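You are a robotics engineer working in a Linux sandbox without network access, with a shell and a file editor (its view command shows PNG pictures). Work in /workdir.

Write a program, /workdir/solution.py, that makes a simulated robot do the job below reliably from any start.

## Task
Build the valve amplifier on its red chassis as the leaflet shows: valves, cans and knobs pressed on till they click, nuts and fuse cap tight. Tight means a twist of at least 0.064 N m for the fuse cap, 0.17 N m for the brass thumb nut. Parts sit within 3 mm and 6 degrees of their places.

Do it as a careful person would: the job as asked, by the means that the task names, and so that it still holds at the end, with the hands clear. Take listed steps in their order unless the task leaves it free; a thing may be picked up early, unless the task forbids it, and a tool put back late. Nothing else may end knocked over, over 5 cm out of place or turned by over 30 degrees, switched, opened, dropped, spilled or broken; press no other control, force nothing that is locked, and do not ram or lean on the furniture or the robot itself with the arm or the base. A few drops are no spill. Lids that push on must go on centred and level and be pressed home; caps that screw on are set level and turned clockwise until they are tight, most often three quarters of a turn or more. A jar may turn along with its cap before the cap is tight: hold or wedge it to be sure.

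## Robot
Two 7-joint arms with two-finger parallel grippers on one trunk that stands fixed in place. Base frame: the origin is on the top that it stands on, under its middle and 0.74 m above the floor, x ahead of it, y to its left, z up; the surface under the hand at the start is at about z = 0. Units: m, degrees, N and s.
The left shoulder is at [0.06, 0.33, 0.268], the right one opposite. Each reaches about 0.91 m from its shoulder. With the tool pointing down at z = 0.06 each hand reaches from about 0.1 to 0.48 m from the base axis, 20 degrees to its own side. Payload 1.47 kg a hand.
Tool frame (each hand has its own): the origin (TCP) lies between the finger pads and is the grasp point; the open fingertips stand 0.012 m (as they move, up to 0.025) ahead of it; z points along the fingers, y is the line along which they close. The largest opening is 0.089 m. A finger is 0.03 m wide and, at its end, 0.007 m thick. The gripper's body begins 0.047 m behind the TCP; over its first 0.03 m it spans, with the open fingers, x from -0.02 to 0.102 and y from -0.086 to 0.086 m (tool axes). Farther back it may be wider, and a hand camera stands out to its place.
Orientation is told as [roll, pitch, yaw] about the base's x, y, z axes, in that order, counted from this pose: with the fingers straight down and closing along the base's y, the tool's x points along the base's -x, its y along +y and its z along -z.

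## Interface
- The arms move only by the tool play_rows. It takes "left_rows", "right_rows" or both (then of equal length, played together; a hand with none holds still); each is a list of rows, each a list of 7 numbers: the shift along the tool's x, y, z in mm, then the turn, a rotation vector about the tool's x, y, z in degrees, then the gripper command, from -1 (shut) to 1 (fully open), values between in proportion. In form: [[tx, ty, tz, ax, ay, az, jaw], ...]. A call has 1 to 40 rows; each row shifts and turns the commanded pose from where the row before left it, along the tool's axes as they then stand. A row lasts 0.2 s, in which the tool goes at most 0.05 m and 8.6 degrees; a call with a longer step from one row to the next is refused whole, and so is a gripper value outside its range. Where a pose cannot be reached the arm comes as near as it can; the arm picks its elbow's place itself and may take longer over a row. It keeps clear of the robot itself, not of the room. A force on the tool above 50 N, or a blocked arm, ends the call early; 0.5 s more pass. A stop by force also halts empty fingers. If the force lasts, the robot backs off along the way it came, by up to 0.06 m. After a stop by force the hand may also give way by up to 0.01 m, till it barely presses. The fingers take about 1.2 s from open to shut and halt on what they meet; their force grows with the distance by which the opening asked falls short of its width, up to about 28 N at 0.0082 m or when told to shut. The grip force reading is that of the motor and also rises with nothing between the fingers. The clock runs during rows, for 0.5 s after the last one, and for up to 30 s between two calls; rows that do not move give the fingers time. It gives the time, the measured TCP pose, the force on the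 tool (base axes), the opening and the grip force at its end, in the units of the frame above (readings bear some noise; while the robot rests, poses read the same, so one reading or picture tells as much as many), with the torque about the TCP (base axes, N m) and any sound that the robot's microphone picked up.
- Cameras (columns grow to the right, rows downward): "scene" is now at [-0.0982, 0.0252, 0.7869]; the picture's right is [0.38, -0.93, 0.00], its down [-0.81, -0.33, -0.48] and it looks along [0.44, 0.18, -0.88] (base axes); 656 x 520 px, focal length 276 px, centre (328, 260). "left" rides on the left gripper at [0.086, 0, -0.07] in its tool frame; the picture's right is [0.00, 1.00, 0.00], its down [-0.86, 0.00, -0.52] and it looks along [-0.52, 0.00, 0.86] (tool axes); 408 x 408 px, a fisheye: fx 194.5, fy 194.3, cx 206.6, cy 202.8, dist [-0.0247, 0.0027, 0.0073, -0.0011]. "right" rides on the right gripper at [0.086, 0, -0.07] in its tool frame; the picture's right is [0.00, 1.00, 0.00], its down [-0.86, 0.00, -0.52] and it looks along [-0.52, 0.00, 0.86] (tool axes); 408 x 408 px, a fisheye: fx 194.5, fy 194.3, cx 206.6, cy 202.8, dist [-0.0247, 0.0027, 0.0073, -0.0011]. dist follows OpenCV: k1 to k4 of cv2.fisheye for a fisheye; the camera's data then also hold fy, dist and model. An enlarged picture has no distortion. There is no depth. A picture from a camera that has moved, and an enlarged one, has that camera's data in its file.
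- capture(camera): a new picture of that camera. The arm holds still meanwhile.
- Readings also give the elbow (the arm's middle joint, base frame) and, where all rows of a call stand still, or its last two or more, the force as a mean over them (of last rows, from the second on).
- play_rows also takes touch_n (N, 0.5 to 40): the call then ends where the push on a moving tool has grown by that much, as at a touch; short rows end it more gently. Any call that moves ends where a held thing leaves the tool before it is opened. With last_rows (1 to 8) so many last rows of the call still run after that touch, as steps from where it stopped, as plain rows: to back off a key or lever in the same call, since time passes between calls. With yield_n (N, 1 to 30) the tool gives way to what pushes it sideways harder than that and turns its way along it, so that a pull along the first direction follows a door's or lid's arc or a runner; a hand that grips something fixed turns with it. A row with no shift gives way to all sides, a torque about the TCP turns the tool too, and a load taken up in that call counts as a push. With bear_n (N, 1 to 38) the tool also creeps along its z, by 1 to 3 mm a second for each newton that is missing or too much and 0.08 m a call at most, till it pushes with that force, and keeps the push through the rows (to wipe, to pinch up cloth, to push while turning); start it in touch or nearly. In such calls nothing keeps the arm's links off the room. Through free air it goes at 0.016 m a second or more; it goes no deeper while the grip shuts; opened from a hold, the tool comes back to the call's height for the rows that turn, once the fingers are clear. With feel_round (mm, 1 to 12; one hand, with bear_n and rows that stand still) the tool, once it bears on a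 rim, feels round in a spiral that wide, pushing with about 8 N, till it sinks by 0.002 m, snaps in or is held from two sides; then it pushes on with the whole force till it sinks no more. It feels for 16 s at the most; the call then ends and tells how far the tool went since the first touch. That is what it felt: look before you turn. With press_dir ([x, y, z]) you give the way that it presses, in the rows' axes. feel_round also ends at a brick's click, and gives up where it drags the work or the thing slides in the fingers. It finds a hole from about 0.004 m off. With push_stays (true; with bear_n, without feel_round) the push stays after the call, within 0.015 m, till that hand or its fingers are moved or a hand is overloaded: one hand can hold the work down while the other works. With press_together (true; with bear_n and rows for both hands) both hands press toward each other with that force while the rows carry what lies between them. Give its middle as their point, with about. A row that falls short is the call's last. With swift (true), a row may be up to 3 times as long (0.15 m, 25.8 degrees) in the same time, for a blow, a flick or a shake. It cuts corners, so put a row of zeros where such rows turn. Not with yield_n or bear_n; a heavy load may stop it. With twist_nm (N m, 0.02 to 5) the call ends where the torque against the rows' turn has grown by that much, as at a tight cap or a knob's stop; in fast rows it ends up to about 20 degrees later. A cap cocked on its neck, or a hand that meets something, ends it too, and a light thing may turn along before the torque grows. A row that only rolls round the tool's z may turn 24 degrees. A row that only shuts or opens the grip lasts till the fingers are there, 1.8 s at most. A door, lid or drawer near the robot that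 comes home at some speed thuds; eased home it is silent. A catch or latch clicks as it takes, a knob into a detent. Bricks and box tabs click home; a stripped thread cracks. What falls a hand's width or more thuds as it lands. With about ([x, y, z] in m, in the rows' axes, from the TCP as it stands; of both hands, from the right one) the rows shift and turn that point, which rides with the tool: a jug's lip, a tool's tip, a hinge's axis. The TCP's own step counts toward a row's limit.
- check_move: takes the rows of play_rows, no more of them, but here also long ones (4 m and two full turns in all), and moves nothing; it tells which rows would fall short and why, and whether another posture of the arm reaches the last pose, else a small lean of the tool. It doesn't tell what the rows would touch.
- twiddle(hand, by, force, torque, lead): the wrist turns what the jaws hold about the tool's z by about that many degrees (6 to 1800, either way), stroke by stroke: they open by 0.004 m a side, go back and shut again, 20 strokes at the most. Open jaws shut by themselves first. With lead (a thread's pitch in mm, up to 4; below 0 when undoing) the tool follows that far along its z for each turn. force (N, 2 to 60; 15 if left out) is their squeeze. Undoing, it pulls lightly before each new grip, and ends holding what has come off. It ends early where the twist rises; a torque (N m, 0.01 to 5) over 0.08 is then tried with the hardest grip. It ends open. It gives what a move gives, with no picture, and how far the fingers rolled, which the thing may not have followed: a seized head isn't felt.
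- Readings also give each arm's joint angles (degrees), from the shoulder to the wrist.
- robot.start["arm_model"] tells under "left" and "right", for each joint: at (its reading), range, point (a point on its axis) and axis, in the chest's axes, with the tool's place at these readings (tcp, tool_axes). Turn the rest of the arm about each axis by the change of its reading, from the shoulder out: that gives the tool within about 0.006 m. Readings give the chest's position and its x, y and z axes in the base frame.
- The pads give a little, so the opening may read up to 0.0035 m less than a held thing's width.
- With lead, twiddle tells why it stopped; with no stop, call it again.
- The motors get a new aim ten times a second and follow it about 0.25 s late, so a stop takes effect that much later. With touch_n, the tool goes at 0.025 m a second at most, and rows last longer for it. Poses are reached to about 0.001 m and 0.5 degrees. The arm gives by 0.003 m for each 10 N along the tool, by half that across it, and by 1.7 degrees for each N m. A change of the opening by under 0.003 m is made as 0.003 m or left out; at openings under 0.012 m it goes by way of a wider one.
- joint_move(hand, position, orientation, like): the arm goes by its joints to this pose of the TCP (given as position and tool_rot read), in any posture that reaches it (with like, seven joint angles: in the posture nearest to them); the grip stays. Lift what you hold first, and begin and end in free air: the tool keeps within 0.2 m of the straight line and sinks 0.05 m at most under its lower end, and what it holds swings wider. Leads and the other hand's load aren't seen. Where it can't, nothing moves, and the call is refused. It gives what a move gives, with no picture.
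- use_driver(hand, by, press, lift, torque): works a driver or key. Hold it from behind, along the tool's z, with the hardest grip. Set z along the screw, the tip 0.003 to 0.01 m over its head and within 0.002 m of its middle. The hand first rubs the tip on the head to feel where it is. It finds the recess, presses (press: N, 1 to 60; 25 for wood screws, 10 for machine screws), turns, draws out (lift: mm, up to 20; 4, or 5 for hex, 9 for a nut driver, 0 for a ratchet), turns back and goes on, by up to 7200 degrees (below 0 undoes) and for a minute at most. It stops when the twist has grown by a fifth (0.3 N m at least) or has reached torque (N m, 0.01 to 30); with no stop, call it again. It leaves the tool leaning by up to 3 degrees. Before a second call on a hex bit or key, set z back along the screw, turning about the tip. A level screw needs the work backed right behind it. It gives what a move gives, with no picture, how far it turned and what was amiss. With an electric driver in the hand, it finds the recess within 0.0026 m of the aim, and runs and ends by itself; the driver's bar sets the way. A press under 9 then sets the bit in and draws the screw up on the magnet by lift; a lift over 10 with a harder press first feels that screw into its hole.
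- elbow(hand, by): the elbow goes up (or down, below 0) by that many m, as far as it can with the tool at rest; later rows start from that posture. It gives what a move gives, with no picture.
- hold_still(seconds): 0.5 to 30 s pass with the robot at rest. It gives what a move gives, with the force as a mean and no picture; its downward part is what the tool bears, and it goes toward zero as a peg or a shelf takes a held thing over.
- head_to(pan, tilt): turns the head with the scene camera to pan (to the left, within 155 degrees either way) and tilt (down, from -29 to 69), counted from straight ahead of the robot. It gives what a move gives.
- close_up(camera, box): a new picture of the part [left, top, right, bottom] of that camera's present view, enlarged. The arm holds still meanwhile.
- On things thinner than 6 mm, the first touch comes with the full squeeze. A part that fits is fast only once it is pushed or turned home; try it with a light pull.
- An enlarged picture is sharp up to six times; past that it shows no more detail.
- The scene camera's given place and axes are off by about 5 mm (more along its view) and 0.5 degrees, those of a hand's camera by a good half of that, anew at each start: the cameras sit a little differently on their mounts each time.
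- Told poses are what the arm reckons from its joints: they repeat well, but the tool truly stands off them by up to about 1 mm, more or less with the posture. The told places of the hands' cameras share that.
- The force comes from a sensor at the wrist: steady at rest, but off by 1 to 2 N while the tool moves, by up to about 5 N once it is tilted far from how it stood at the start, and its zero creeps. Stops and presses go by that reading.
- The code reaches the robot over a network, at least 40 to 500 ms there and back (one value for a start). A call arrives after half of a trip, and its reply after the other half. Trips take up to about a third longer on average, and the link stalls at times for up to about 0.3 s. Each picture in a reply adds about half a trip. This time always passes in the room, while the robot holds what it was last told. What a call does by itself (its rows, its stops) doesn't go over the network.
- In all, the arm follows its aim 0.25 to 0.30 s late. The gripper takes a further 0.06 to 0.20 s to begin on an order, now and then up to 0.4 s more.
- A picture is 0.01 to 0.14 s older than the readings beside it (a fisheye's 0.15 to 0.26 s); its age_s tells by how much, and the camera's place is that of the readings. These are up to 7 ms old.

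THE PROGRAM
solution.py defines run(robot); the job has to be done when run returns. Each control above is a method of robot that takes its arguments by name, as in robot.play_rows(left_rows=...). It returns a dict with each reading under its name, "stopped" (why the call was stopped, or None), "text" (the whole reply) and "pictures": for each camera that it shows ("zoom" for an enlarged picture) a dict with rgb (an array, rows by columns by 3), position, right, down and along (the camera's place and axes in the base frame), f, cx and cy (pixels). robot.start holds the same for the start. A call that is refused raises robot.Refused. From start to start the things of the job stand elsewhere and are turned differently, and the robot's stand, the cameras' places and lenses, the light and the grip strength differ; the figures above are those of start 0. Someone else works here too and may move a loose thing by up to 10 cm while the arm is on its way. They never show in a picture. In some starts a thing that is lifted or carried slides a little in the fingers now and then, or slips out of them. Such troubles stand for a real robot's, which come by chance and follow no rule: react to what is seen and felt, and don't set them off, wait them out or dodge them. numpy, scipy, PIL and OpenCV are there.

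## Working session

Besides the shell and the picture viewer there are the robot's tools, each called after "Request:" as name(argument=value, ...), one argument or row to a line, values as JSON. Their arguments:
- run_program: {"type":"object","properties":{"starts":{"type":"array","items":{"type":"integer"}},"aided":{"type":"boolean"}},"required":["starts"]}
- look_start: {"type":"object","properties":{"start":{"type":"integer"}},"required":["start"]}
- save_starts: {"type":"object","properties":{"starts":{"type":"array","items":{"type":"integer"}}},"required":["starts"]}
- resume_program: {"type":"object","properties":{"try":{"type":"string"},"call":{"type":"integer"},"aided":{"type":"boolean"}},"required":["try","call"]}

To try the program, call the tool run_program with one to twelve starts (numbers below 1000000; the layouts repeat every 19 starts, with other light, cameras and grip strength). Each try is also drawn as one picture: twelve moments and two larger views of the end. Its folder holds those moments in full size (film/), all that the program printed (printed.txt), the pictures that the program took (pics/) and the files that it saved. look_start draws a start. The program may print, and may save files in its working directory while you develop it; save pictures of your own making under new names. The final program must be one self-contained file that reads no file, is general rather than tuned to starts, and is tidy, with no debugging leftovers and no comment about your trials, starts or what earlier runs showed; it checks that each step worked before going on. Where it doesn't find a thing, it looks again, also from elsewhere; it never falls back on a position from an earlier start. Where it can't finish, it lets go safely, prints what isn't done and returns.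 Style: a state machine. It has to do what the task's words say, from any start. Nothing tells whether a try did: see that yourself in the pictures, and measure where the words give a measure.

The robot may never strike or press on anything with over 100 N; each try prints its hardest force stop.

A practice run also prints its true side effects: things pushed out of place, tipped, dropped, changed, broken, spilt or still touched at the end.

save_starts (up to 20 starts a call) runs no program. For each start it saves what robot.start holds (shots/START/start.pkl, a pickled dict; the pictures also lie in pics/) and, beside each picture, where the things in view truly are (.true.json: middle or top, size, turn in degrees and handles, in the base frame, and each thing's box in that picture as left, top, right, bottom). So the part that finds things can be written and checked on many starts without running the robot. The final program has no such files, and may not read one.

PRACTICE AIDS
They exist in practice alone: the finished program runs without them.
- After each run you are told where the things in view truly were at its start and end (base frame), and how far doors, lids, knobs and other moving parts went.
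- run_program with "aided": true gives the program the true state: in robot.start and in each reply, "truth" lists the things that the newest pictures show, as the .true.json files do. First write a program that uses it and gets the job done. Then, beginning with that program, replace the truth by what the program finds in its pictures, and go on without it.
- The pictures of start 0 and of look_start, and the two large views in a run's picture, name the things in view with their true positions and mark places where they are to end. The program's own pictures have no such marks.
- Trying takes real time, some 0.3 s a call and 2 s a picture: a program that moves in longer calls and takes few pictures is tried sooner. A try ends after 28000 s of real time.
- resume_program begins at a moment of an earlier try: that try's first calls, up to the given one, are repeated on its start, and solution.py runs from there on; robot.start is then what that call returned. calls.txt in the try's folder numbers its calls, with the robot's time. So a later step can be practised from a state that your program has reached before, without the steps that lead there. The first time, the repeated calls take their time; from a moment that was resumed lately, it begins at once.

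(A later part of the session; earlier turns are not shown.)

```bash
cd /workdir/dev/src; cat 60_plan.py
```

```text
# ---------------------------------------------------------------------------------------------- planning

TIP = tip_depth(0.025)
PAD_CORNERS = np.array([[x, 0, z] for x in (-PAD_WIDTH / 2, PAD_WIDTH / 2) for z in (TIP - PAD_LENGTH, TIP)])
RELEASE = 0.010                 # how much wider than a part the fingers open to let go of it
PASSING, PUTTING_DOWN = 1.5, 6  # the costs of these detours; one unit is a little less room or a poorer grip


@dataclass
class Hold:
    """How a part lies in the fingers, in tool axes. The fields may have a row for each of many holds."""
    kind: Round | Plate
    centre: np.ndarray
    axis: np.ndarray
    width: np.ndarray
    cost: np.ndarray

    def __getitem__(self, rows):
        return Hold(self.kind, *(np.asarray(values)[rows] for values in (self.centre, self.axis, self.width, self.cost)))

    def tool_pose(self, centre, axes):
        """The tool's pose that gives the part this centre and these axes."""
        R = axes @ np.swapaxes(frame(self.axis, np.cross([0, 1, 0], self.axis) + 1e-3 * UP), -1, -2)
        return centre - (R @ self.centre[..., None])[..., 0], R

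    def aimed(self, R, target):
        """The tool's pose nearest to the given axes that puts the part where the target is."""
        axis = R @ self.axis
        across = np.cross(axis, target.axis * np.sign(axis @ target.axis))
        R = rotation(unit(across) * np.degrees(np.arcsin(np.linalg.norm(across)))) @ R
        return target.centre - R @ self.centre, R

    def part(self, p, R):
        return Part(self.kind, p + R @ self.centre, R @ self.axis)

    def skin(self):
        return Part(self.kind, self.centre, self.axis).skin(0.006)

    def as_taken(self, part, p, R):
        """This hold, as it comes out when the fingers close on the part at this pose and square it up."""
        if abs(self.axis[1]) > 0.5:
            return replace(self, centre=(part.centre - p) @ R * [1, 0, 1])
        axis = unit(part.axis @ R * [1, 0, 1])
        return replace(self, centre=(part.centre - p) @ R * [1, 0, 1], axis=axis * np.sign(axis @ self.axis))

    def slipped(self, change):
        """This hold after the part slid along the tool's z and x (mm) and tipped between the pads (degrees)."""
        along, across, tip = np.moveaxis(change[..., None], -2, 0)
        turn = Rotation.from_rotvec(tip * [0, 1, 0], degrees=True)
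        pivot = self.centre + self.axis * np.clip(self.pad_span(), -self.kind.length / 2, self.kind.length / 2).mean()
        centre = self.centre + (along * UP + across * [1, 0, 0]) * MM
        return replace(self, centre=pivot + turn.apply(centre - pivot), axis=turn.apply(self.axis))

    def toll(self, change):
        """How much better a change must fit a picture to be believed. One picture tells little of depth and tilt,
        and a part slides most readily along the fingers or along itself."""
        z, x, tip = change.T
        askew = np.minimum(np.abs(x), np.abs(x * self.axis[2] - z * self.axis[0]) + 0.2 * np.abs(x))
        return 0.01 * np.hypot(x, z) + 0.08 * askew + TT * np.abs(tip)

    def pad_span(self):
        """From where to where the pads reach along the part's axis."""
        along = np.sum((PAD_CORNERS - self.centre[..., None, :]) * self.axis[..., None, :], -1)
        return along.min(-1), along.max(-1)


@cache
def holds_of(kind):
    """The ways of holding a kind of part, each with a cost for how little of the pads it uses."""
    if kind is GUARD:
        x, depth = grid(np.arange(-0.04, 0.041, 0.02), np.array([0.008, 0.006, 0.004, 0.002]))
        centres = np.c_[x, 0 * x, tip_depth(2 * kind.radius) - depth]
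        return Hold(kind, centres, np.tile([1.0, 0, 0], (len(x), 1)), 0 * x + 2 * kind.radius, 30 * np.abs(x) + 0.004 / depth)
    reach, step = kind.length / 2, np.clip(kind.length / 12, 0.0015, 0.005)
    angle, along, beside = grid(np.radians(np.arange(0, 360, 15)), np.arange(-reach - 0.012, reach + 0.012, step),
                                np.arange(-4, 5) * (0.003 if kind.radius > 0.005 else 0.002))
    axes = np.c_[np.sin(angle), 0 * angle, -np.cos(angle)]
    centres = TIP * UP - along[:, None] * axes - beside[:, None] * np.cross([0, 1, 0], axes)
    heights = np.arange(0.25 * MM - reach, reach, 0.5 * MM)
    x, _, z = np.moveaxis(centres[:, None] + heights[:, None] * axes[:, None], -1, 0)
    inside = np.minimum(PAD_WIDTH / 2 - np.abs(x), np.minimum(TIP - z, z - TIP + PAD_LENGTH))
    radii = kind.radius_at(heights) * (inside > 0)
    widths = 2 * radii.max(1)
    touching = (inside > 0) & (radii > widths[:, None] / 2 - 0.6 * MM)
    margin, contact = (inside * touching).max(1) + 1e-9, touching.sum(1) * 0.5 * MM + 1e-9
    off_centre = (x * touching).sum(1) * 0.5 * MM / contact
    costs = 0.5 * (0.004 / margin) ** 2 + 0.5 * (0.005 / contact) ** 2 + 0.3 * (off_centre / 0.01) ** 2 + 3 * np.abs(centres[:, 0])
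    rows = (widths > 1.7 * kind.radius) & (costs < 2.5) & (z.min(1) - kind.radius * np.abs(axes[:, 0]) > -0.034)
    x, depth = grid(np.arange(-3, 4) * 0.003, np.array([0.001, 0.004, 0.007]))
    by_the_ends = (np.c_[x, 0 * x, tip_depth(kind.length) - depth], np.tile([0.0, 1, 0], (len(x), 1)), 0 * x + kind.length,
                   1 + 50 * np.abs(x) + 0.3 * kind.radius / (depth + 0.003))
    return Hold(kind, *(np.concatenate([some[rows], more]) for some, more in zip((centres, axes, widths, costs), by_the_ends)))


def attitudes(part):
    """All the axes of a part that come to the same."""
    if part.kind is GUARD:
        return frame(np.array([part.axis, -part.axis]), UP)
    return frame(part.axis, UP + [1e-3, 0, 0]) @ rotation(np.arange(0, 360, 10.0)[:, None] * UP)


def crowding(gap, enough):
    return np.where(gap < 0.5 * MM, np.inf, 2 * np.maximum(0, 1 - gap / enough) ** 2)


def leaning(R, most=52):
    lean = angle_between(R[..., 2], -UP)
    return np.where(lean > most, np.inf, (lean / 45) ** 2)


class Planner:
    """Chooses hands, holds and poses for one step of the leaflet; without a step, for putting a part aside."""

    def __init__(self, rig, bench, mover, kind, step=None):
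        self.rig, self.bench, self.mover, self.step = rig, bench, mover, step
        self.holds = holds_of(kind)
        self.tried_picks = []
        self.fitting_costs = {hand: self.costs_of_fitting(hand) if step else self.holds.cost + np.inf for hand in OTHER}

    def strain(self, hand, p, R, openings, solids):
        """The cost of coming straight down to each pose: a long reach, joints near their limits, little room."""
        arm, cost = self.rig.arms[hand], np.full(len(p), np.inf)
        flat = [solid for solid in solids if solid.half[1] > 0.05 and solid.half[2] < 0.01]
        others = [solid for solid in solids if not any(solid is one for one in flat)]
        for opening in np.unique(openings):
            rows = np.flatnonzero(openings == opening)
            points = np.vstack([hand_points(opening), finger_points(max(opening - RELEASE, 0))])
            gap = np.full(len(rows), 0.006)
            for lift in (0, 0.015, 0.035, 0.06):
                gap = np.minimum(gap, gaps(points, p[rows] + lift * UP, R[rows], others, 0.006))
                rows, gap = rows[gap > 0.5 * MM], gap[gap > 0.5 * MM]
            cost[rows] = crowding(gap, 0.006) + crowding(room(points, p[rows], R[rows], flat, 0.003), 0.003) / 2
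        rows = np.isfinite(cost)
        cost[rows] += shortfall(arm.solve(p[rows], R[rows])[1]) + (np.linalg.norm(p[rows] - arm.foot, axis=1) / 0.7) ** 4
        return cost

    def fitting_options(self, hand, holds):
        """For each of the holds and each way round, the tool's pose with the part at its place, and the cost."""
        target = self.bench.seated(self.step)
        axes = attitudes(target)
        index, way = grid(np.arange(len(holds.cost)), np.arange(len(axes)))
        p, R = holds[index].tool_pose(target.centre, axes[way])
        cost = 2 * np.sqrt(leaning(R))
        rows = np.flatnonzero(np.isfinite(cost))
        cost[rows] += self.strain(hand, p[rows], R[rows], holds.width[index[rows]] + RELEASE, self.mover.obstacles(hand))
        return p, R, cost

    def costs_of_fitting(self, hand):
        """The cost of fitting the part from each hold; only those that are square to the pads are gone into."""
        holds = self.holds
        beside = np.abs(np.cross(holds.centre - TIP * UP, holds.axis)[:, 1])
        upright = holds.axis[:, 2] < -0.99
        likely = np.where(upright, np.isin(np.rint(beside / MM), (0, 6)), (beside < 0.004) & (holds.axis[:, 2] < -0.7))
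        rows = np.flatnonzero(likely & (holds.cost < 1.5) | (holds.kind is GUARD))
        costs = np.full(len(holds.cost), np.inf)
        costs[rows] = self.fitting_options(hand, holds[rows])[2].reshape(len(rows), -1).min(1)
        return costs + holds.cost

    def rule_out(self, hand, hold):
        """Remembers that the hand could not get to the place with a hold at this angle."""
        self.fitting_costs[hand][angle_between(self.holds.axis, hold.axis) < 8] = np.inf

    def fittings(self, hand, hold):
        """The cost of fitting the part as the hand holds it, and the poses in which to try it, the best first."""
        if np.isinf(self.fitting_costs[hand][angle_between(self.holds.axis, hold.axis) < 8]).all():
            return np.inf, []
        p, R, cost = self.fitting_options(hand, hold[None])
        cost += angle_between(R[:, :, 0], self.rig.pose(hand)[1][:, 0]) / 1500
        sight = placed(np.linspace(self.rig.cameras[hand].place, hold.centre, 20)[:-3], p + self.step.hover * UP, R)
        cost += 0.8 * (clearance(sight, self.bench.tall_solids()).min(1) < 0.002)
        return cost.min(), [(p[i], R[i]) for i, _ in itertools.islice(best_of(cost, p, R, lambda rows: 0), 8)]

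    def has_room(self, hand, hold, pose):
        openings = np.array([hold.width + RELEASE])
        return np.isfinite(self.strain(hand, *stacked([pose]), openings, self.mover.obstacles(hand))[0])

    def passing_costs(self, hand, holds):
        """For each of the hand's holds and each of the other hand's, the cost of passing the part on and fitting it."""
        space = self.holds.pad_span()[0] - holds.pad_span()[1][:, None]
        cost = self.holds.cost + self.fitting_costs[OTHER[hand]] + np.clip(0.006 - space, 0, None) * 60
        awkward = PASSING + 0.4 * (holds.axis[:, :1] > 0.5)
        return np.where((space > 0) & (holds.axis[:, 2:] > -0.15) & (np.abs(holds.axis[:, 1:2]) < 0.5), cost + awkward, np.inf)

    def picks(self, part):
        """Yields ways to pick the part up, as (hand, hold, opening, pose), the best with what follows first."""
        holds, axes = self.holds, attitudes(part)
        index, way = grid(np.arange(len(holds.cost)), np.arange(len(axes)))
        p, R = holds[index].tool_pose(part.centre, axes[way])
        rows = np.isfinite(leaning(R)) & (placed(PAD_CORNERS, p, R)[..., 2].min(1) > -0.01)
        index, p, R = index[rows], p[rows], R[rows]
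        _, first, alike = np.unique(R.round(3).reshape(-1, 9) + 0, axis=0, return_index=True, return_inverse=True)
        cost = holds.cost[index] + 0.7 * leaning(R)
        for tried_p, tried_R in self.tried_picks:
            cost += 1.5 * ((np.linalg.norm(p - tried_p, axis=1) < 0.01) & (np.abs(np.abs(R) - np.abs(tried_R)).max((1, 2)) < 0.3))
        options = []
        for hand, arm in self.rig.arms.items():
            onward = np.minimum(self.fitting_costs[hand], self.passing_costs(hand, holds).min(1, initial=PUTTING_DOWN))
            in_reach = arm.solve(np.tile(part.centre, (len(first), 1)), R[first])[1][alike] > -10
            onward += 0.4 * (hand != nearer_hand(part.centre))
            for play, toll in ((0.016, 0), (0.008, 0.3)):
                options.append((np.full(len(p), hand), np.minimum(holds.width[index] + play, FULL_OPENING), index, p, R,
                                np.where(in_reach, cost + onward[index] + toll, np.inf)))
        hands, openings, index, p, R, cost = map(np.concatenate, zip(*options))
        solids = {hand: self.mover.obstacles(hand, part) for hand in OTHER}

        def strain(rows):
            extra = np.zeros(len(rows))
            for hand in np.unique(hands[rows]):
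                own = rows[hands[rows] == hand]
                extra[hands[rows] == hand] = self.strain(hand, p[own], R[own], openings[own], solids[hand])
            return extra

        for i, _ in best_of(cost, p, R, strain):
            yield str(hands[i]), holds[index[i]], openings[i], (p[i], R[i])

    def handovers(self, hand, hold):
        """Yields the other hand's hold and both hands' poses for passing the part on in the air, the best first."""
        costs = self.passing_costs(hand, hold[None])[0]
        if costs.min() > PUTTING_DOWN:
            return
        taker, other = self.holds[costs.argmin()], OTHER[hand]
        points = {hand: hand_points(hold.width + RELEASE), other: hand_points(taker.width + 0.024)}
        own = cKDTree(placed(points[hand], *hold.tool_pose(np.zeros(3), np.eye(3))))
        turns = [turn for turn in (90, 270, 0, 180) if own.query(
            placed(points[other], *taker.tool_pose(np.zeros(3), rotation(turn * UP)))[np.abs(points[other][:, 2]) > 0.026])[0].min() > 0.008]
        y, swing, rise, roll, turn = grid([-0.06, 0.03], [-30, 0, 30], [0, 20, 45, 70], np.arange(0, 360, 15.0), turns)
        toward = heading(np.sign(self.rig.arms[other].foot[1]) * 90 + swing)
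        axis = toward * np.cos(np.radians(rise))[:, None] + UP * np.sin(np.radians(rise))[:, None]
        axes = frame(axis) @ rotation(roll[:, None] * UP)
        centres = np.c_[np.interp(rise, [0, 45], [0.35, 0.31]), y, 0.25 + 0 * y]
        poses = {hand: hold.tool_pose(centres, axes), other: taker.tool_pose(centres, axes @ rotation(turn[:, None] * UP))}
        cost = 0.5 * (turn % 180 == 0) + np.abs(swing) / 150 + sum(0.2 * leaning(R, 100) for _, R in poses.values())
        solids = self.bench.solids()

        def strain(rows):
            return sum(shortfall(self.rig.arms[who].solve(p[rows], R[rows])[1] / 2)
                       + crowding(room(points[who], p[rows], R[rows], solids, 0.03) - 0.01, 0.02) for who, (p, R) in poses.items())

        for i, _ in best_of(cost, *poses[hand], strain):
            yield taker, {who: (p[i], R[i]) for who, (p, R) in poses.items()}

    def resting_places(self, hand, hold):
        """Yields poses in which to set the part down on the bare bench, where both hands can get at it if may be."""
        kind, solids = hold.kind, self.mover.obstacles(hand)
        x, y = grid(np.arange(0.08, 0.5, 0.02), np.arange(-0.3, 0.7, 0.02))
        spots = np.c_[x, y, 0 * x + 0.004]
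        free = clearance(spots, solids) - np.hypot(kind.length / 2, kind.radius)
        worth = np.where(free > 0.015, np.minimum(free, 0.05) * 40, -np.inf)
        for who, arm in self.rig.arms.items():
            worth -= np.minimum(shortfall(arm.solve(spots, pointing_down(bearing(spots - arm.foot) + 180))[1] / 2), 3 + 9 * (who == hand))
        rests = [(UP, 0), (-UP, 2)] * (kind is not GUARD) + [(heading(way), 1) for way in np.arange(0, 360, 45.0)]
        options = []
        for spot, (axis, toll) in itertools.product(np.argsort(-worth)[:40:4], rests):
            centre = spots[spot] * [1, 1, 0] - kind.underside(axis[None])[..., 2].min() * UP
            p, R = hold.tool_pose(centre, attitudes(Part(kind, centre, axis)))
            options.append((p, R, toll - worth[spot] + leaning(R, 60)))
        p, R, cost = map(np.concatenate, zip(*options))
        openings = np.full(len(p), min(hold.width + RELEASE, FULL_OPENING))
        for i, _ in best_of(cost, p, R, lambda rows: self.strain(hand, p[rows] + 0.002 * UP, R[rows], openings[rows], solids)):
            yield p[i], R[i]

    def strokes(self):
        """Yields (hand, hold, first pose, angle) of the longest turns that a hand can give the screwed part, the best first."""
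        part = self.bench.seated(self.step)
        part.centre -= self.step.thread * MM * UP
        axes = frame(UP, heading(np.arange(0, -720, -5.0)))
        options = []
        for hand, lean in itertools.product(OTHER, range(-75, 76, 15)):
            axis = rotation([0, lean, 0]) @ -UP
            hold = Hold(part.kind, TIP * UP - (part.kind.length / 2 - 0.0085) * axis, axis, 2 * part.kind.radius, 0)
            p, R = hold.tool_pose(part.centre, axes)
            openings = np.full(72, hold.width + RELEASE)
            strain = np.tile(self.strain(hand, p[:72], R[:72], openings, self.mover.obstacles(hand, self.step)), 2)
            for first, count in itertools.product(range(72), (3, 4, 6, 8, 10, 12, 16, 20, 24, 30, 36, 44, 52, 60)):
                cost = strain[first:first + count + 1].max() + 6 / np.sqrt(count) + abs(lean) / 22
                options += [(cost, (hand, lean), first, count, hold, (p[first], R[first]))] if np.isfinite(cost) else []
        tried = []
        for _, way, first, count, hold, pose in sorted(options, key=lambda option: option[0]):
            if not any(way == other and (start - first) % 72 + span <= count for other, start, span in tried):
                tried.append((way, first, count))
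                yield way[0], hold, pose, 5.0 * count
```

```bash
cd /workdir/dev/src; cat 70_job.py; cat ../wrap.py; ls ../../runs/025_start105/pics/
```

```text
# ---------------------------------------------------------------------------------------------- the state machine

class State(Enum):
    """Each state is carried out by the method of Job that has its name, which gives the next state."""
    SURVEY = auto()
    CHOOSE = auto()
    SEARCH = auto()
    INSPECT = auto()
    PICK = auto()
    CLEAR_WAY = auto()
    DECIDE = auto()
    PASS_OVER = auto()
    PUT_DOWN = auto()
    FIT = auto()
    TIGHTEN = auto()
    RECOVER = auto()
    FINISH = auto()
    DONE = auto()


PATIENCE = 8   # setbacks in one step before the job is given up
SURVEYED = (RECTIFIER, POWER_VALVE, SMALL_VALVE, CAN, GUARD, NUT, CAP, KNOB)


class Job:
    def __init__(self, robot):
        self.rig = Rig(robot)
        self.bench = Bench(self.rig.arms.values())
        self.mover = Mover(self.rig, self.bench)
        self.eyes = Eyes(self.rig, self.bench, self.mover)
        self.to_do = list(LEAFLET)
        self.surveyed = False
        self.setbacks = 0             # in this step
        self.misses = 0               # tries at fitting the part since it was picked up
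        self.planner = None
        self.part = None              # the loose part that is being gone for
        self.hand = self.hold = None  # who holds it, and how
        self.last_seen = None         # where a part went missing
        self.places = []              # where a missing part is yet to be looked for

    def run(self):
        state = State.SURVEY
        while state is not State.DONE:
            try:
                state = getattr(self, state.name.lower())()
            except (Setback, ValueError, cv2.error) as setback:
                self.setbacks += 1
                print(f"{self.to_do[0].name if self.to_do else 'finish'}: {setback}")
                state = State.RECOVER if self.setbacks < PATIENCE + 4 else State.DONE
        print("Not done: " + ", ".join(step.name for step in self.to_do) if self.to_do else "The amplifier is built.")

    # ------------------------------------------------------------------ holding and letting go

    def take(self, hand, hold):
        self.hand, self.hold = hand, hold
        self.mover.load[hand] = hold.skin()

    def grips(self, hand, width):
        return -0.005 < self.rig.opening(hand) - width < 0.003

    def check_grip(self):
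        if not self.grips(self.hand, self.hold.width):
            raise Setback("the part left the fingers")

    def look_at_hold(self):
        """Checks the grip and how the part lies in it. Gives the distance by which the part has slid."""
        self.check_grip()
        before = self.hold.centre
        self.take(self.hand, self.eyes.check_hold(self.hand, self.hold))
        return np.linalg.norm(self.hold.centre - before)

    def let_go(self):
        self.rig.grip(self.hand, min(self.hold.width + RELEASE, FULL_OPENING))
        self.mover.load[self.hand], self.hold = NO_POINTS, None

    def step_done(self):
        self.to_do.pop(0)
        self.setbacks, self.planner, self.last_seen, self.places = 0, None, None, []
        return State.CHOOSE

    # ------------------------------------------------------------------ finding

    def survey(self):
        sightings = [self.eyes.find_chassis()]
        for side in SIDES:
            self.eyes.calibrate(nearer_hand(side), sightings)
            self.eyes.survey(side, 0.22, SURVEYED)
        self.bench.loose += self.bench.in_stands(FUSE)
        self.surveyed, self.setbacks = True, 0
        return State.CHOOSE

    def choose(self):
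        if not self.to_do:
            return State.FINISH
        step = self.to_do[0]
        if self.planner is None or self.planner.step is not step:
            self.planner = Planner(self.rig, self.bench, self.mover, step.kind, step)
        if step in self.bench.fitted:
            return State.TIGHTEN
        self.part = max((part for part in self.bench.loose if part.kind is step.kind), key=lambda part: part.score, default=None)
        return State.INSPECT if self.part else State.SEARCH

    def search(self):
        """Looks for a missing part in one more place: near where it was last, then all over, from new sides each time."""
        bench, kind = self.bench, self.to_do[0].kind
        if not self.places:
            if self.last_seen is None:
                bench.mistaken = []
            deck = bench.chassis.at([0, 0, DECK])
            self.places = [(side, 0.22, False) for side in (*SIDES, MIDDLE)] + [(deck, 0.15, True)]
            if self.last_seen is not None:
                self.places.sort(key=lambda place: np.linalg.norm((place[0] - self.last_seen)[:2]))
                self.places.insert(0, (self.last_seen * [1, 1, 0], 0.13, False))
            self.places += [(place, 0.22, False) for place in OUTSKIRTS]
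            self.last_seen = None
        middle, half, on_deck = self.places.pop(0)
        self.eyes.survey(middle, half, [kind], 60 * self.setbacks, on_deck)
        if not self.places and not any(part.kind is kind for part in bench.loose):
            raise Setback(f"no {kind.name} was found")
        return State.CHOOSE

    def inspect(self):
        seen = self.eyes.inspect(self.part)
        if seen is None:
            self.last_seen = self.part.centre
            return State.CHOOSE
        moved, self.part = np.linalg.norm(seen.centre - self.part.centre), seen
        return State.PICK if moved < 0.015 else State.INSPECT

    # ------------------------------------------------------------------ handling

    def pick(self):
        rig, part = self.rig, self.part
        for hand, hold, opening, pose in itertools.islice(self.planner.picks(part), 8):
            rig.jaws[hand] = opening
            hover = lifted(pose, part.skin()[:, 2].max() + 0.012 - placed(finger_points(opening), *pose)[:, 2].min())
            if self.mover.go(hand, hover, [pose, lifted(pose, 0.05)]):
                break
        else:
            return State.CLEAR_WAY
        self.planner.tried_picks.append(pose)
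        if short := self.mover.feel_way(hand, pose):
            if short > 0.003:
                raise Setback("the fingers met something on their way to the part")
            rig.shift(hand, MM * UP)
        rig.grip(hand, 0)
        if not self.grips(hand, hold.width):
            raise Setback("the fingers did not close on the part as they should")
        self.bench.loose.remove(part)
        self.misses = 0
        self.take(hand, hold.as_taken(part, *rig.pose(hand)))
        rig.shift(hand, 0.05 * UP)
        self.check_grip()
        return State.DECIDE

    def clear_way(self):
        """Goes for the neighbour that keeps the fingers from the part, to use it or to put it aside."""
        bench, skin = self.bench, self.part.skin()
        everything = bench.loose
        for other in sorted(everything, key=lambda other: other.distance(skin).min()):
            if other is not self.part and other.distance(skin).min() < 0.05:
                bench.loose = [part for part in everything if part is not other]
                helps = any(self.planner.picks(self.part))
                bench.loose = everything
                if helps and self.setbacks < PATIENCE:
                    if other.kind is not self.part.kind:
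                        self.planner = Planner(self.rig, bench, self.mover, other.kind)
                    self.part, self.setbacks = other, self.setbacks + 1
                    return State.INSPECT
        self.part.score = self.part.kind.sure
        raise Setback(f"the fingers cannot get at the {self.part.kind.name}")

    def decide(self):
        fitting = self.planner.fittings(self.hand, self.hold)[0]
        passing = self.planner.passing_costs(self.hand, self.hold[None]).min()
        if min(fitting, passing) > PUTTING_DOWN + 2 or self.misses >= 3 or self.setbacks >= PATIENCE:
            return State.PUT_DOWN
        return State.FIT if fitting <= passing else State.PASS_OVER

    def pass_over(self):
        """The other hand takes the part by its top, so that it can hold it upright."""
        rig, giver, taker = self.rig, self.hand, OTHER[self.hand]
        for hold, poses in itertools.islice(self.planner.handovers(giver, self.hold), 8):
            rig.jaws[taker] = hold.width + 0.024
            axis = poses[giver][1] @ self.hold.axis
            waiting = poses[taker][0] + 0.07 * axis, poses[taker][1]
            if (self.mover.go(giver, poses[giver], [drawn_back(poses[giver], 0.06)])
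                    and self.mover.go(taker, waiting, [poses[taker]], meeting=True)):
                break
        else:
            self.planner.rule_out(taker, self.planner.holds[self.planner.passing_costs(giver, self.hold[None]).argmin()])
            raise Setback("the hands found no way to meet")
        if self.look_at_hold() > 0.003:
            raise Setback("the part has slid in the fingers")
        part = self.hold.part(*rig.pose(giver))
        p, R = hold.aimed(poses[taker][1], part)
        rig.move(taker, p + (hold.kind.length / 2 - hold.pad_span()[0] + 0.008) * part.axis, R)
        if short := self.mover.feel_way(taker, (p, R)):
            if short > 0.004:
                raise Setback("the second hand met something on its way to the part")
            rig.shift(taker, MM * part.axis)
        rig.grip(taker, 0)
        if not self.grips(taker, hold.width):
            raise Setback("the second hand did not get hold of the part")
        self.let_go()
        self.take(taker, hold.as_taken(part, *rig.pose(taker)))
        rig.move(giver, *drawn_back(rig.pose(giver), 0.06))
        self.check_grip()
        return State.DECIDE

    def put_down(self):
        rig, hand = self.rig, self.hand
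        for pose in itertools.islice(self.planner.resting_places(hand, self.hold), 12):
            if self.mover.go(hand, lifted(pose, 0.03), [pose]):
                break
        else:
            raise Setback("found nowhere to put the part down")
        self.check_grip()
        self.mover.feel_way(hand, lifted(pose, -0.008))
        self.bench.loose.append(replace(self.hold.part(*rig.pose(hand)), score=self.hold.kind.sure + 1))
        self.let_go()
        rig.shift(hand, 0.05 * UP)
        self.setbacks += 1
        return State.CHOOSE if self.setbacks < PATIENCE else State.FINISH

    # ------------------------------------------------------------------ fitting

    def fit(self):
        rig, hand, step = self.rig, self.hand, self.planner.step
        self.eyes.check_chassis(hand)
        for pose in self.planner.fittings(hand, self.hold)[1]:
            if self.mover.go(hand, lifted(pose, step.hover), [lifted(pose, -0.003)]):
                break
        else:
            self.planner.rule_out(hand, self.hold)
            raise Setback(f"the {hand} hand cannot get to the place")
        slid = self.look_at_hold()
        pose = self.hold.aimed(pose[1], self.bench.seated(step))
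        if slid > 0.003 and not self.planner.has_room(hand, self.hold, pose):
            raise Setback("the part has slid in the fingers")
        self.mover.feel_way(hand, lifted(pose, step.hover - 0.016))
        self.misses += 1
        self.press(step.push, [rig.row(hand)] * 3, feel_round=3 if self.misses == 1 else 5)
        if step.kind is GUARD:
            self.swing_onto_studs()
        if not (self.clicks_home() if step.clicks else self.seated()):
            raise Setback("the part did not go home")
        self.bench.fitted.append(step)
        self.let_go()
        rig.shift(hand, 0.05 * UP)
        return State.TIGHTEN if step.twist else self.step_done()

    def press(self, force, rows, **options):
        down = [float(v) for v in -UP @ self.rig.pose(self.hand)[1]]
        return self.rig.play({self.hand: rows}, bear_n=force, press_dir=down, **options)

    def above_seat(self):
        return self.hold.part(*self.rig.pose(self.hand)).centre[2] - self.planner.step.seat * MM

    def clicks_home(self):
        """Without a click, a part that is nearly home is pressed harder and then tried with a light pull."""
        rig = self.rig
        if not rig.told("snap") and self.above_seat() < 0.007:
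            self.press(38, [rig.row(self.hand)] * 10)
            return rig.told("snap") or self.seated() and bool(rig.shift(self.hand, 0.004 * UP, touch_n=4))
        return rig.told("snap")

    def seated(self):
        """Whether the held part is in its seat, as the hand feels or, as it may have slid, as the camera sees."""
        self.check_grip()
        seat = self.planner.step.seat
        return self.sits(self.hold, seat) or self.sits(self.eyes.check_hold(self.hand, self.hold), seat)

    def sits(self, hold, height):
        """Whether a part that is held so stands straight in its place, at this height in mm."""
        part, seated = hold.part(*self.rig.pose(self.hand)), self.bench.seated(self.planner.step)
        return (abs(part.centre[2] - height * MM) < 0.0035 and np.linalg.norm((part.centre - seated.centre)[:2]) < 0.006
                and abs(part.axis @ seated.axis) > 0.98)

    def swing_onto_studs(self):
        """With one end on its stud, the guard is swung to and fro about it till the other end drops too."""
        for post in POSTS:
            if self.above_seat() > 0.003:
                self.swing(self.bench.chassis.at([*post, 0]), 0.2 * np.r_[1:4, 4:-5:-1, -2, 0], self.planner.step.push)

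    def swing(self, pivot, angles, force, **options):
        return self.press(force, self.rig.rows(self.hand, swung(self.rig.pose(self.hand), pivot, angles)), **options)

    def tighten(self):
        """Turns the part clockwise stroke by stroke, bearing lightly on it, till two strokes in a row meet the twist."""
        rig, step = self.rig, self.planner.step
        self.eyes.check_chassis(self.hand)
        for hand, hold, start, angle in itertools.islice(self.planner.strokes(), 12):
            rig.jaws[hand], pivot = hold.width + RELEASE, hold.part(*start).centre
            if self.mover.go(hand, lifted(start, 0.025), swung(start, pivot, np.linspace(0, angle, 4))):
                break
        else:
            raise Setback("no hand can get at the part to turn it")
        if self.mover.feel_way(hand, start) > 0.003:
            raise Setback("the fingers met something on their way to the part")
        self.hand, stops, total = hand, 0, 0
        while stops < 2 and total < 3600:
            rig.grip(hand, 0)
            if not self.grips(hand, hold.width):
                self.bench.fitted.remove(step)
                self.last_seen = pivot
                raise Setback("the part is not in its place")
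            angles = np.arange(3, min(angle, 30) + 1, 3) if stops else np.linspace(0, angle, int(angle / 8.3) + 2)[1:]
            stops = stops + 1 if self.swing(hold.part(*rig.pose(hand)).centre, angles, 4, twist_nm=step.twist) else 0
            turned = (bearing(start[1][:, 1]) - bearing(rig.pose(hand)[1][:, 1]) + 10) % 360 - 10
            total += max(turned, 10)
            if stops < 2:
                rig.grip(hand, hold.width + RELEASE)
                back = np.linspace(turned, 0, int(abs(turned) / (22 if angle > 100 else 8)) + 2)
                rig.follow({hand: swung(start, pivot, back)}, swift=True)
        self.hold = hold
        tight = stops == 2 and self.sits(self.eyes.check_hold(hand, hold), step.seat - step.thread)
        self.let_go()
        rig.shift(hand, 0.04 * UP)
        if not tight:
            raise Setback("the part is not screwed home")
        return self.step_done()

    # ------------------------------------------------------------------ troubles, and the end

    def recover(self):
        """Frees both hands, and goes on from how things stand."""
        rig = self.rig
        if self.hold is not None and not self.grips(self.hand, self.hold.width):
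            self.last_seen, self.places = rig.pose(self.hand)[0], []
            self.let_go()
        for hand in sorted(OTHER, key=lambda hand: hand == self.hand):
            if not self.mover.parked(hand):
                self.mover.back_off(hand)
        if self.surveyed and self.bench.lost and self.setbacks < PATIENCE:
            self.eyes.find_chassis()
        if self.hold is not None:
            self.look_at_hold()
            return State.DECIDE
        if self.setbacks >= PATIENCE or not self.to_do:
            return State.FINISH
        return State.CHOOSE if self.surveyed else State.SURVEY

    def finish(self):
        for hand in OTHER:
            self.mover.park(hand)
        return State.DONE


def run(robot):
    Job(robot).run()


# ---- development wrapper
import pickle as _pk, time as _tm, traceback as _tb, sys as _sys
np.set_printoptions(precision=1,suppress=True,linewidth=250)
CFG={}
class _Stop(BaseException): pass
class _W:
    def __init__(s,robot):
        s._r=robot; s.start=robot.start; s.Refused=robot.Refused; s.n=0; s.f=open('log.txt','w'); s.t=0; s.rec=[]; s.truth=[]; s.tag=''; s.line=''; s.bad=0
    def note(s,*a): print(f'   [{s.n}]',*a,file=s.f,flush=True)
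    def __getattr__(s,name):
        def f(**kw):
            try: r=getattr(s._r,name)(**kw)
            except s._r.Refused as e: s.note('REFUSED',name,e); raise
            s.n+=1
            hs=[h for h in('left','right') if h+'_rows' in kw or kw.get('hand')==h]
            a={k:(len(v) if k.endswith('rows') and not isinstance(v,int) else np.round(v,2).tolist() if not isinstance(v,(str,bool)) else v) for k,v in kw.items() if k!='box'}
            ex=[l[:330].split('; the commanded')[0] for l in r['text'].split('\n') if not l.startswith(('left_','right_','time','chest','head pan','left joints','right joints'))]
            o=''
            if 'left_position' in r:
                s.t=r['time']
                for h in hs: o+=f" {h[0].upper()} {(np.array(r[h+'_position'])*1000).round(1).tolist()} {r[h+'_tool_rot']} F{r[h+'_ft_force']} T{r[h+'_wrist_torque']} w{r[h+'_grip_width']*1000:.1f}/{r[h+'_grip_force']} q{np.round(r[h+'_joint angles']).astype(int).tolist()}"
            if name=='close_up':
                s.truth=r.get('truth',[]); j=s.job; h=kw['camera']
                s.rec.append(dict(n=s.n,tag=s.tag,hand=h,pic=r['pictures']['zoom'],pose=j.rig.pose(h),opening=j.rig.opening(h),truth=s.truth,error=j.rig.cameras[h].error,wood=j.rig.cameras[h].wood,
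                    hold=j.hold and (j.hold.kind.name,j.hold.centre,j.hold.axis,j.hold.width),part=j.part and (j.part.kind.name,j.part.centre,j.part.axis),step=j.to_do and j.to_do[0].name))
            for w in('leant','out of reach','thud','crack'):
                if w in r['text'] and name!='check_move': s.line+=f' !{w}@{s.n}'
            print(s.n,f'{s.t:.1f}',name,' '.join(f'{k}={v}' for k,v in a.items()),o.replace(', ',','),*(ex if name!='close_up' else []),file=s.f,flush=True)
            if s.t>CFG.get('tmax',1500): raise _Stop()
            return r
        return f
_KEY={'rectifier':'rectifier','power valve':'power','small valve':'small','screening can':'screening can','fuse cap':'fuse cap','knob':'knob','thumb nut':'nut','fuse':'fuse','valve guard':'guard'}
def _true(part):
    T=[t for t in DEV.truth if _KEY[part.kind.name] in t['name'] and 'board' not in t['name'] and (part.kind is not FUSE or t['name']=='fuse')]
    if not T: return ''
    t=min(T,key=lambda t:np.linalg.norm(t['centre']-part.centre)); return f" err{(part.centre-t['centre'])*1e3} tilt {angle_between(part.axis,UP):.0f}/{t['tilt']}"
def _hs(h): return 'end' if abs(h.axis[1])>.5 else f'phi{np.degrees(np.arctan2(h.axis[0],-h.axis[2])):.0f}[{h.pad_span()[0]*1e3:.0f},{h.pad_span()[1]*1e3:.0f}]x{h.centre[0]*1e3:.0f}'
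def _tag(name,after=None):
    f=getattr(Eyes,name)
    def w(self,*a,**k):
        old=DEV.tag; DEV.tag=name
        try: r=f(self,*a,**k)
        finally: DEV.tag=old
        if after: after(self,r,*a)
        return r
    setattr(Eyes,name,w)
def _ch(self,r,*a):
    c=self.bench.chassis; t=[t for t in DEV.truth if 'chassis' in t['name']]
    DEV.note('CHASSIS',f'{c.x*1e3:.1f} {c.y*1e3:.1f} {wrap(c.yaw):.2f}',t and (t[0]['centre'],t[0]['yaw']),[(h,k.error*[1e3,1e3,1e3,1,1,1]) for h,k in self.rig.cameras.items()] if len(a)==2 else '')
_tag('inspect',lambda s,r,p: DEV.note('INSPECT',p.kind.name,p.centre*1e3,'->',r and f'{r.centre*1e3} {np.round(r.axis,2).tolist()} s{r.score:.2f}'+_true(r)))
_tag('check_hold',lambda s,r,h,hold: DEV.note('HOLD',_hs(hold),_true(hold.part(*s.rig.pose(h))),'->',_hs(r),_true(r.part(*s.rig.pose(h)))))
_tag('survey',lambda s,r,*a: DEV.note('SURVEY',[(p.kind.name,np.round(p.centre*1e3).astype(int).tolist(),round(float(p.score),2)) for p in s.bench.loose]))
for _n in('check_chassis','calibrate','find_chassis'): _tag(_n,_ch)
def _state(name):
    f=getattr(Job,name)
    def w(self):
        DEV.job=self; t=_tm.process_time(); n=len(self.to_do); nm=n and self.to_do[0].name; DEV.note('==',name.upper(),self.to_do[0].name if self.to_do else '')
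        try: nxt=f(self)
        except Setback as e:
            DEV.note('SETBACK',e); DEV.line+=f' X{name}@{DEV.n}'; DEV.bad+=1
            if DEV.bad>CFG.get('bad',99): print(e); raise _Stop()
            raise
        o=''
        if name in('pick','pass_over') and self.hold: o=f' {self.hand[0].upper()} {_hs(self.hold)}'; DEV.note(o)
        if name in('put_down','clear_way','search'): DEV.line+=' '+name
        DEV.note(f'cpu {_tm.process_time()-t:.1f}')
        if len(self.to_do)<n:
            if DEV.line: print(f'{nm} t={DEV.t:.0f}{DEV.line}')
            DEV.line=''
        if name=='survey' and 'steps' in CFG:
            k=CFG['steps']; k=k(self) if callable(k) else k; self.to_do=[LEAFLET[i] for i in k]; self.bench.fitted=[LEAFLET[i] for i in CFG.get('virtual',[])]
        return nxt
    setattr(Job,name,w)
for _s in list(State)[:-1]: _state(_s.name.lower())
_run=run
def run(robot):
    global DEV
    DEV=_W(robot); t0=_tm.time()
    try: _run(DEV)
    except _Stop: print('dev stop')
    except Exception: print(_tb.format_exc()[-900:])
    print(f'end t={DEV.t:.0f} calls={DEV.n} real={_tm.time()-t0:.0f} cpu={_tm.process_time():.0f}',DEV.line)
    if CFG.get('rec',1): _pk.dump(DEV.rec,open('rec.pkl','wb'))
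000_left.json
000_left.png
000_right.json
000_right.png
000_scene.json
000_scene.png
002_scene.json
002_scene.png
```

View /workdir/runs/025_start105/pics/002_scene.png

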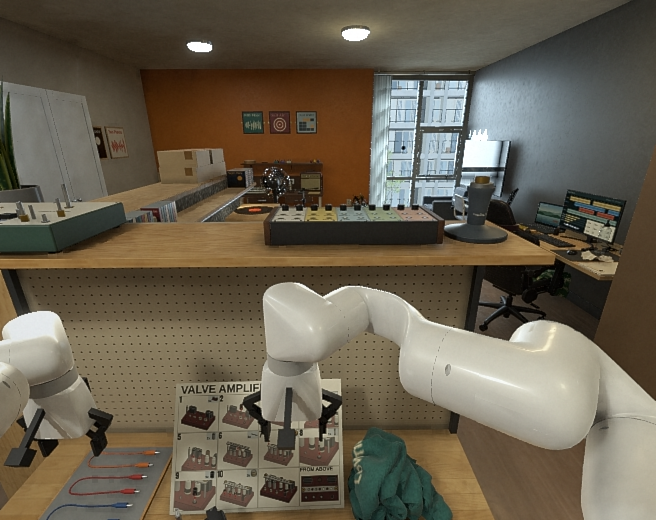

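```bash
cd /workdir; cat runs/025_start105/pics/002_scene.json; cat dev/sim.py; cat dev/both.sh dev/f.sh dev/brief.sh
```

```text
{"position": [-0.0635, -0.0001, 0.8485], "right": [-0.0009, -1.0, 0.0], "down": [-0.342, 0.0003, -0.9397], "along": [0.9397, -0.0008, -0.342], "f": 331.7, "cx": 328.0, "cy": 260.0, "age_s": 0.017}from lib import *
import re
build(globals()); G=globals()
cv2.setNumThreads(1)
np.set_printoptions(precision=1,suppress=True,linewidth=200)
V=os.environ.get('V')
def hs(h): return 'end' if abs(h.axis[1])>.5 else f'phi{np.degrees(np.arctan2(h.axis[0],-h.axis[2])):.0f}[{h.pad_span()[0]*1e3:.0f},{h.pad_span()[1]*1e3:.0f}]'
class Kin(FakeRobot):
    def __init__(s,S):
        s.start=startof(S); s.r={k:v for k,v in s.start.items() if k not in('pictures','arm_model')}; s.t=0; s.n=0; s.turned=0; s.bad=[]
    def run(s,kw):
        out={}
        for h in OTHER:
            if h+'_rows' in kw:
                p,R=s.job.rig.pose(h); P=[]
                for r in kw[h+'_rows']:
                    p=p+R@np.array(r[:3])*MM; R=R@rotation(r[3:6]); P.append((p,R))
                out[h]=P,s.job.rig.arms[h].solve(*stacked(P))
        return out
    def check_move(s,**kw):
        s.t+=.3; return {'text':'fall short' if any(v[1][1].min()<-25 for v in s.run(kw).values()) else 'ok'}
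    def play_rows(s,**kw):
        r=s.r=dict(s.r); r['text']=''; r['stopped']=None; j=s.job; s.n+=1
        for h,(P,(q,e)) in s.run(kw).items():
            rows=np.array(kw[h+'_rows']); k=3 if kw.get('swift') else 1
            assert len(rows)<=40 and np.linalg.norm(rows[:,:3],axis=1).max()<=50*k+1e-6, rows
            roll=np.abs(rows[:,:5]).max(1)==0
            assert (np.linalg.norm(rows[:,3:6],axis=1)<=np.where(roll,max(24,8.6*k),8.6*k)).all(), rows
            p,R=P[-1]; dt=.2*len(rows)
            if 'touch_n' in kw and sys._getframe(6).f_code.co_name=='put_down' or 'touch_n' in kw and sys._getframe(7).f_code.co_name=='put_down': p=p+.008*UP
            if 'touch_n' in kw: dt=max(dt,np.linalg.norm(rows[:,:3],axis=1).sum()/25)
            if 'feel_round' in kw: p=p-j.above_seat()*UP; r['text']='heard: snap'; dt=6; s.turned=0
            if 'twist_nm' in kw:
                a=np.linalg.norm(rows[:,3:6],axis=1).sum(); s.angle=a if not s.turned else s.angle; s.turned+=a
                if s.turned>(1800 if j.planner.step.kind is NUT else 280): r['stopped']='torque'
            r[h+'_position']=p; r[h+'_tool_rot']=Rotation.from_matrix(R*[-1,1,-1]).as_euler('xyz',degrees=True); r[h+'_joint angles']=q[-1]
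            w=(rows[-1,6]+1)/2*FULL_OPENING
            if w==0:
                f=sys._getframe()
                while f.f_code.co_name not in('pick','pass_over','tighten') and f.f_back: f=f.f_back
                w=r[h+'_grip_width'] if r[h+'_grip_force']>5 else f.f_locals['hold'].width
                r[h+'_grip_force']=28
            else: r[h+'_grip_force']=0
            r[h+'_grip_width']=w
        s.t+=dt+.8; return r
def view(self,hand,middle,half,on_deck=False): return None
Eyes.view=view
def inspect(self,part):
    half=part.kind.length/2+.025
    across_arm = bearing(part.centre - self.rig.arms[nearer_hand(part.centre)].foot) + 90
    azimuth = bearing(part.axis) if abs(part.axis[2]) < 0.8 and part.kind is not GUARD else across_arm
    self.views(part.centre, min(half, 0.15), azimuth, 28, max(0.22, 2 * half))
    if abs(part.axis[2])>.975: part.axis=UP*np.sign(part.axis[2])
    return part
Eyes.inspect=inspect
Eyes.check_chassis=lambda self,hand: self.face_dials(hand,self.bench.chassis)
Eyes.check_hold=lambda self,hand,hold: hold
Job.sits=lambda self,h,z: True
for name in [s.name.lower() for s in State][:-1]:
    def w(self,f=getattr(Job,name),name=name):
        t=time.time(); n=len(self.to_do); nxt=f(self); o=''
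        if name=='pick' and self.hold: o=f' {self.hand[0].upper()} {hs(self.hold)} lean{angle_between(self.rig.pose(self.hand)[1][:,2],-UP):.0f}'
        if name=='pass_over': o=f' {hs(self.hold)}'
        if name=='tighten': o=f' {self.hand[0].upper()} {self.rig.robot.angle:.0f} lean{angle_between(self.rig.pose(self.hand)[1][:,2],-UP):.0f}'
        if name=='fit': o=f' lean{angle_between(self.rig.pose(self.hand)[1][:,2],-UP):.0f}'
        if name in('pick','pass_over','fit','put_down','clear_way','tighten','recover','search'): self.line+=f' {name}{o} |'
        if len(self.to_do)<n:
            if V or any(x in self.line for x in('put_down','clear','recover')) or re.search('(fit|tighten . .{2,3}) lean[1-9]',self.line): print(S,LEAFLET[15-n].name,self.line,f't={self.rig.robot.t:.0f} cpu={time.time()-self.t0:.0f}',flush=True)
            self.line=''
        return nxt
    setattr(Job,name,w)
_route=Mover.route
def route(self,hand,goal,beside=()):
    r=_route(self,hand,goal,beside)
    if r is None and os.environ.get('D'):
        start=self.rig.pose(hand); points=self.skin(hand); solids=[*self.bench.solids(),*beside]
        def who(P):
            g=np.array([gaps(points,*stacked(P),[s],.02) for s in solids]); k,i=np.unravel_index(g.argmin(),g.shape); return f'{g.min()*1e3:.0f}@{P[i][0]*1e3} by {solids[k].centre*1e3}'
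        print('  ROUTE',hand,start[0]*1e3,f'{bearing(start[1][:,0]):.0f}','->',goal[0]*1e3,f'{bearing(goal[1][:,0]):.0f}','other',self.rig.pose(OTHER[hand])[0]*1e3)
        for height in (.175,.29):
            a,b=self.raised(hand,start,points,height),self.raised(hand,goal,points,height); ac=self.sweep(hand,a,b)
            print('    ',height,self.rig.arms[hand].solve(*stacked([a,b]))[1],ac and who([q for a_,b_ in itertools.pairwise([a,*ac]) for q in line(a_,b_,.02,7)]),'| up',who(line(start,a,.015,8)),'| down',who(line(b,goal,.015,8)))
    return r
Mover.route=route
for S in map(int,sys.argv[1:]):
    rb=Kin(S); job=rb.job=Job(rb); b=world(S,G)[1]; job.bench.__dict__.update(b.__dict__); job.line=''; job.t0=time.time()
    job.survey=lambda: State.CHOOSE; job.surveyed=True; job.search=lambda: State.DONE
    K=int(os.environ.get('K',0)); job.to_do=job.to_do[K:]; job.bench.fitted=list(LEAFLET[:K])
    for st in LEAFLET[:K]: job.bench.loose.remove(max((p for p in job.bench.loose if p.kind is st.kind),key=lambda p:p.score))
    job.run(); print(S,f't={rb.t:.0f} calls={rb.n} cpu={time.time()-job.t0:.0f}',job.line,flush=True)
export OMP_NUM_THREADS=1 OPENBLAS_NUM_THREADS=1; python $1 $(seq 100 109) > /tmp/a.txt 2>/tmp/a.err & python $1 $(seq 110 118) > /tmp/b.txt 2>/tmp/b.err; wait; cat /tmp/a.txt /tmp/b.txt; grep -hv '^T ' /tmp/a.err /tmp/b.err | tail
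f () 
{ 
    awk -v a=$2 -v b=$3 '{n=$1; gsub(/[\[\]]/,"",n); if (n+0>=a && n+0<=b) print}' $1/log.txt | grep -v "cpu " | sed 's/play_rows //; s/press_dir=\[[^]]*\]//; s/stopped in row \([0-9]*\) ([a-z]* hand):/STOP\1/; s/_rows//g' | cut -c1-${4:-230}
}
# brief.sh RUN [from_call [to_call]] : the gist of a log
awk -v a=${2:-0} -v b=${3:-9999} '{n=$1; gsub(/[\[\]]/,"",n); if (n+0>=a && n+0<=b) print}' /workdir/runs/$1/log.txt | grep "INSPECT .*->\|HOLD\|SETBACK\|bear_n\|^   \[[0-9]*\]  [LR]\|stopped\|leant\|REFUSED\|heard" | sed 's/ -> phi.*//; s/play_rows [a-z]*_rows=//; s/press_dir=\[[^]]*\]//; s/ q\[[^]]*\]//; s/stopped in row \([0-9]*\) ([a-z]* hand):/STOP\1/; s/it sank and bears again.*/sank/; s/the [a-z]* tool went since the first touch//' | cut -c1-230
```

```bash
cd /workdir; ls dev; ls runs | tr '\n' ' '; ls runs/022_start*/; grep -l "feel_round" dev/*.py
```

```text
a1.py
a2.py
b1.py
base.py
bench100.pkl
bench101.pkl
bench102.pkl
bench103.pkl
bench104.pkl
bench105.pkl
bench106.pkl
bench107.pkl
bench108.pkl
bench109.pkl
bench110.pkl
bench111.pkl
bench112.pkl
bench113.pkl
bench114.pkl
bench115.pkl
bench116.pkl
bench117.pkl
bench118.pkl
both.sh
brief.sh
c1.py
c2.py
c3.py
cal.pkl
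e1.py
e2.py
e3.py
e4.py
e5.py
e6.py
e7.py
expA.py
expC.py
f.sh
f1.py
f2.py
f3.py
f4.py
g1.py
g2.py
g3.py
geo1.py
gp.py
h1.py
h2.py
h3.py
h4.py
k0.py
k1.py
kin.py
lib.py
log.sh
mk.sh
mont.py
p1.py
pic.py
r1.py
s1.py
s2.py
sim.py
src
t1.py
t2.py
t_survey.py
tsum.sh
v1.py
v2.py
v3.py
v4.py
w1.py
w2.py
w3.py
w4.py
w5.py
w6.py
wrap.py
x.py
002_start0 003_start0 004_start5 005_start5 006_start0 006_start10 006_start2 006_start3 006_start5 006_start8 007_start5 009_start24 009_start43 009_start5 009_start62 010_start24 010_start43 010_start5 010_start62 011_start24 011_start43 011_start5 011_start62 012_start24 012_start43 012_start5 012_start62 013_start5 014_start100 014_start101 015_start100 015_start101 015_start102 015_start103 016_start101 016_start104 016_start105 016_start106 016_start107 016_start108 016_start109 016_start110 017_start111 017_start112 017_start113 017_start114 017_start115 017_start116 017_start117 017_start118 018_start100 018_start101 018_start102 018_start114 019_start103 019_start104 019_start105 019_start114 020_start100 020_start105 020_start111 020_start114 021_start100 021_start105 021_start111 021_start114 022_start111 023_start105 023_start114 024_start105 025_start105 calls.txt
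film
film.png
pics
printed.txt
solution.py
dev/expA.py
dev/sim.py
```

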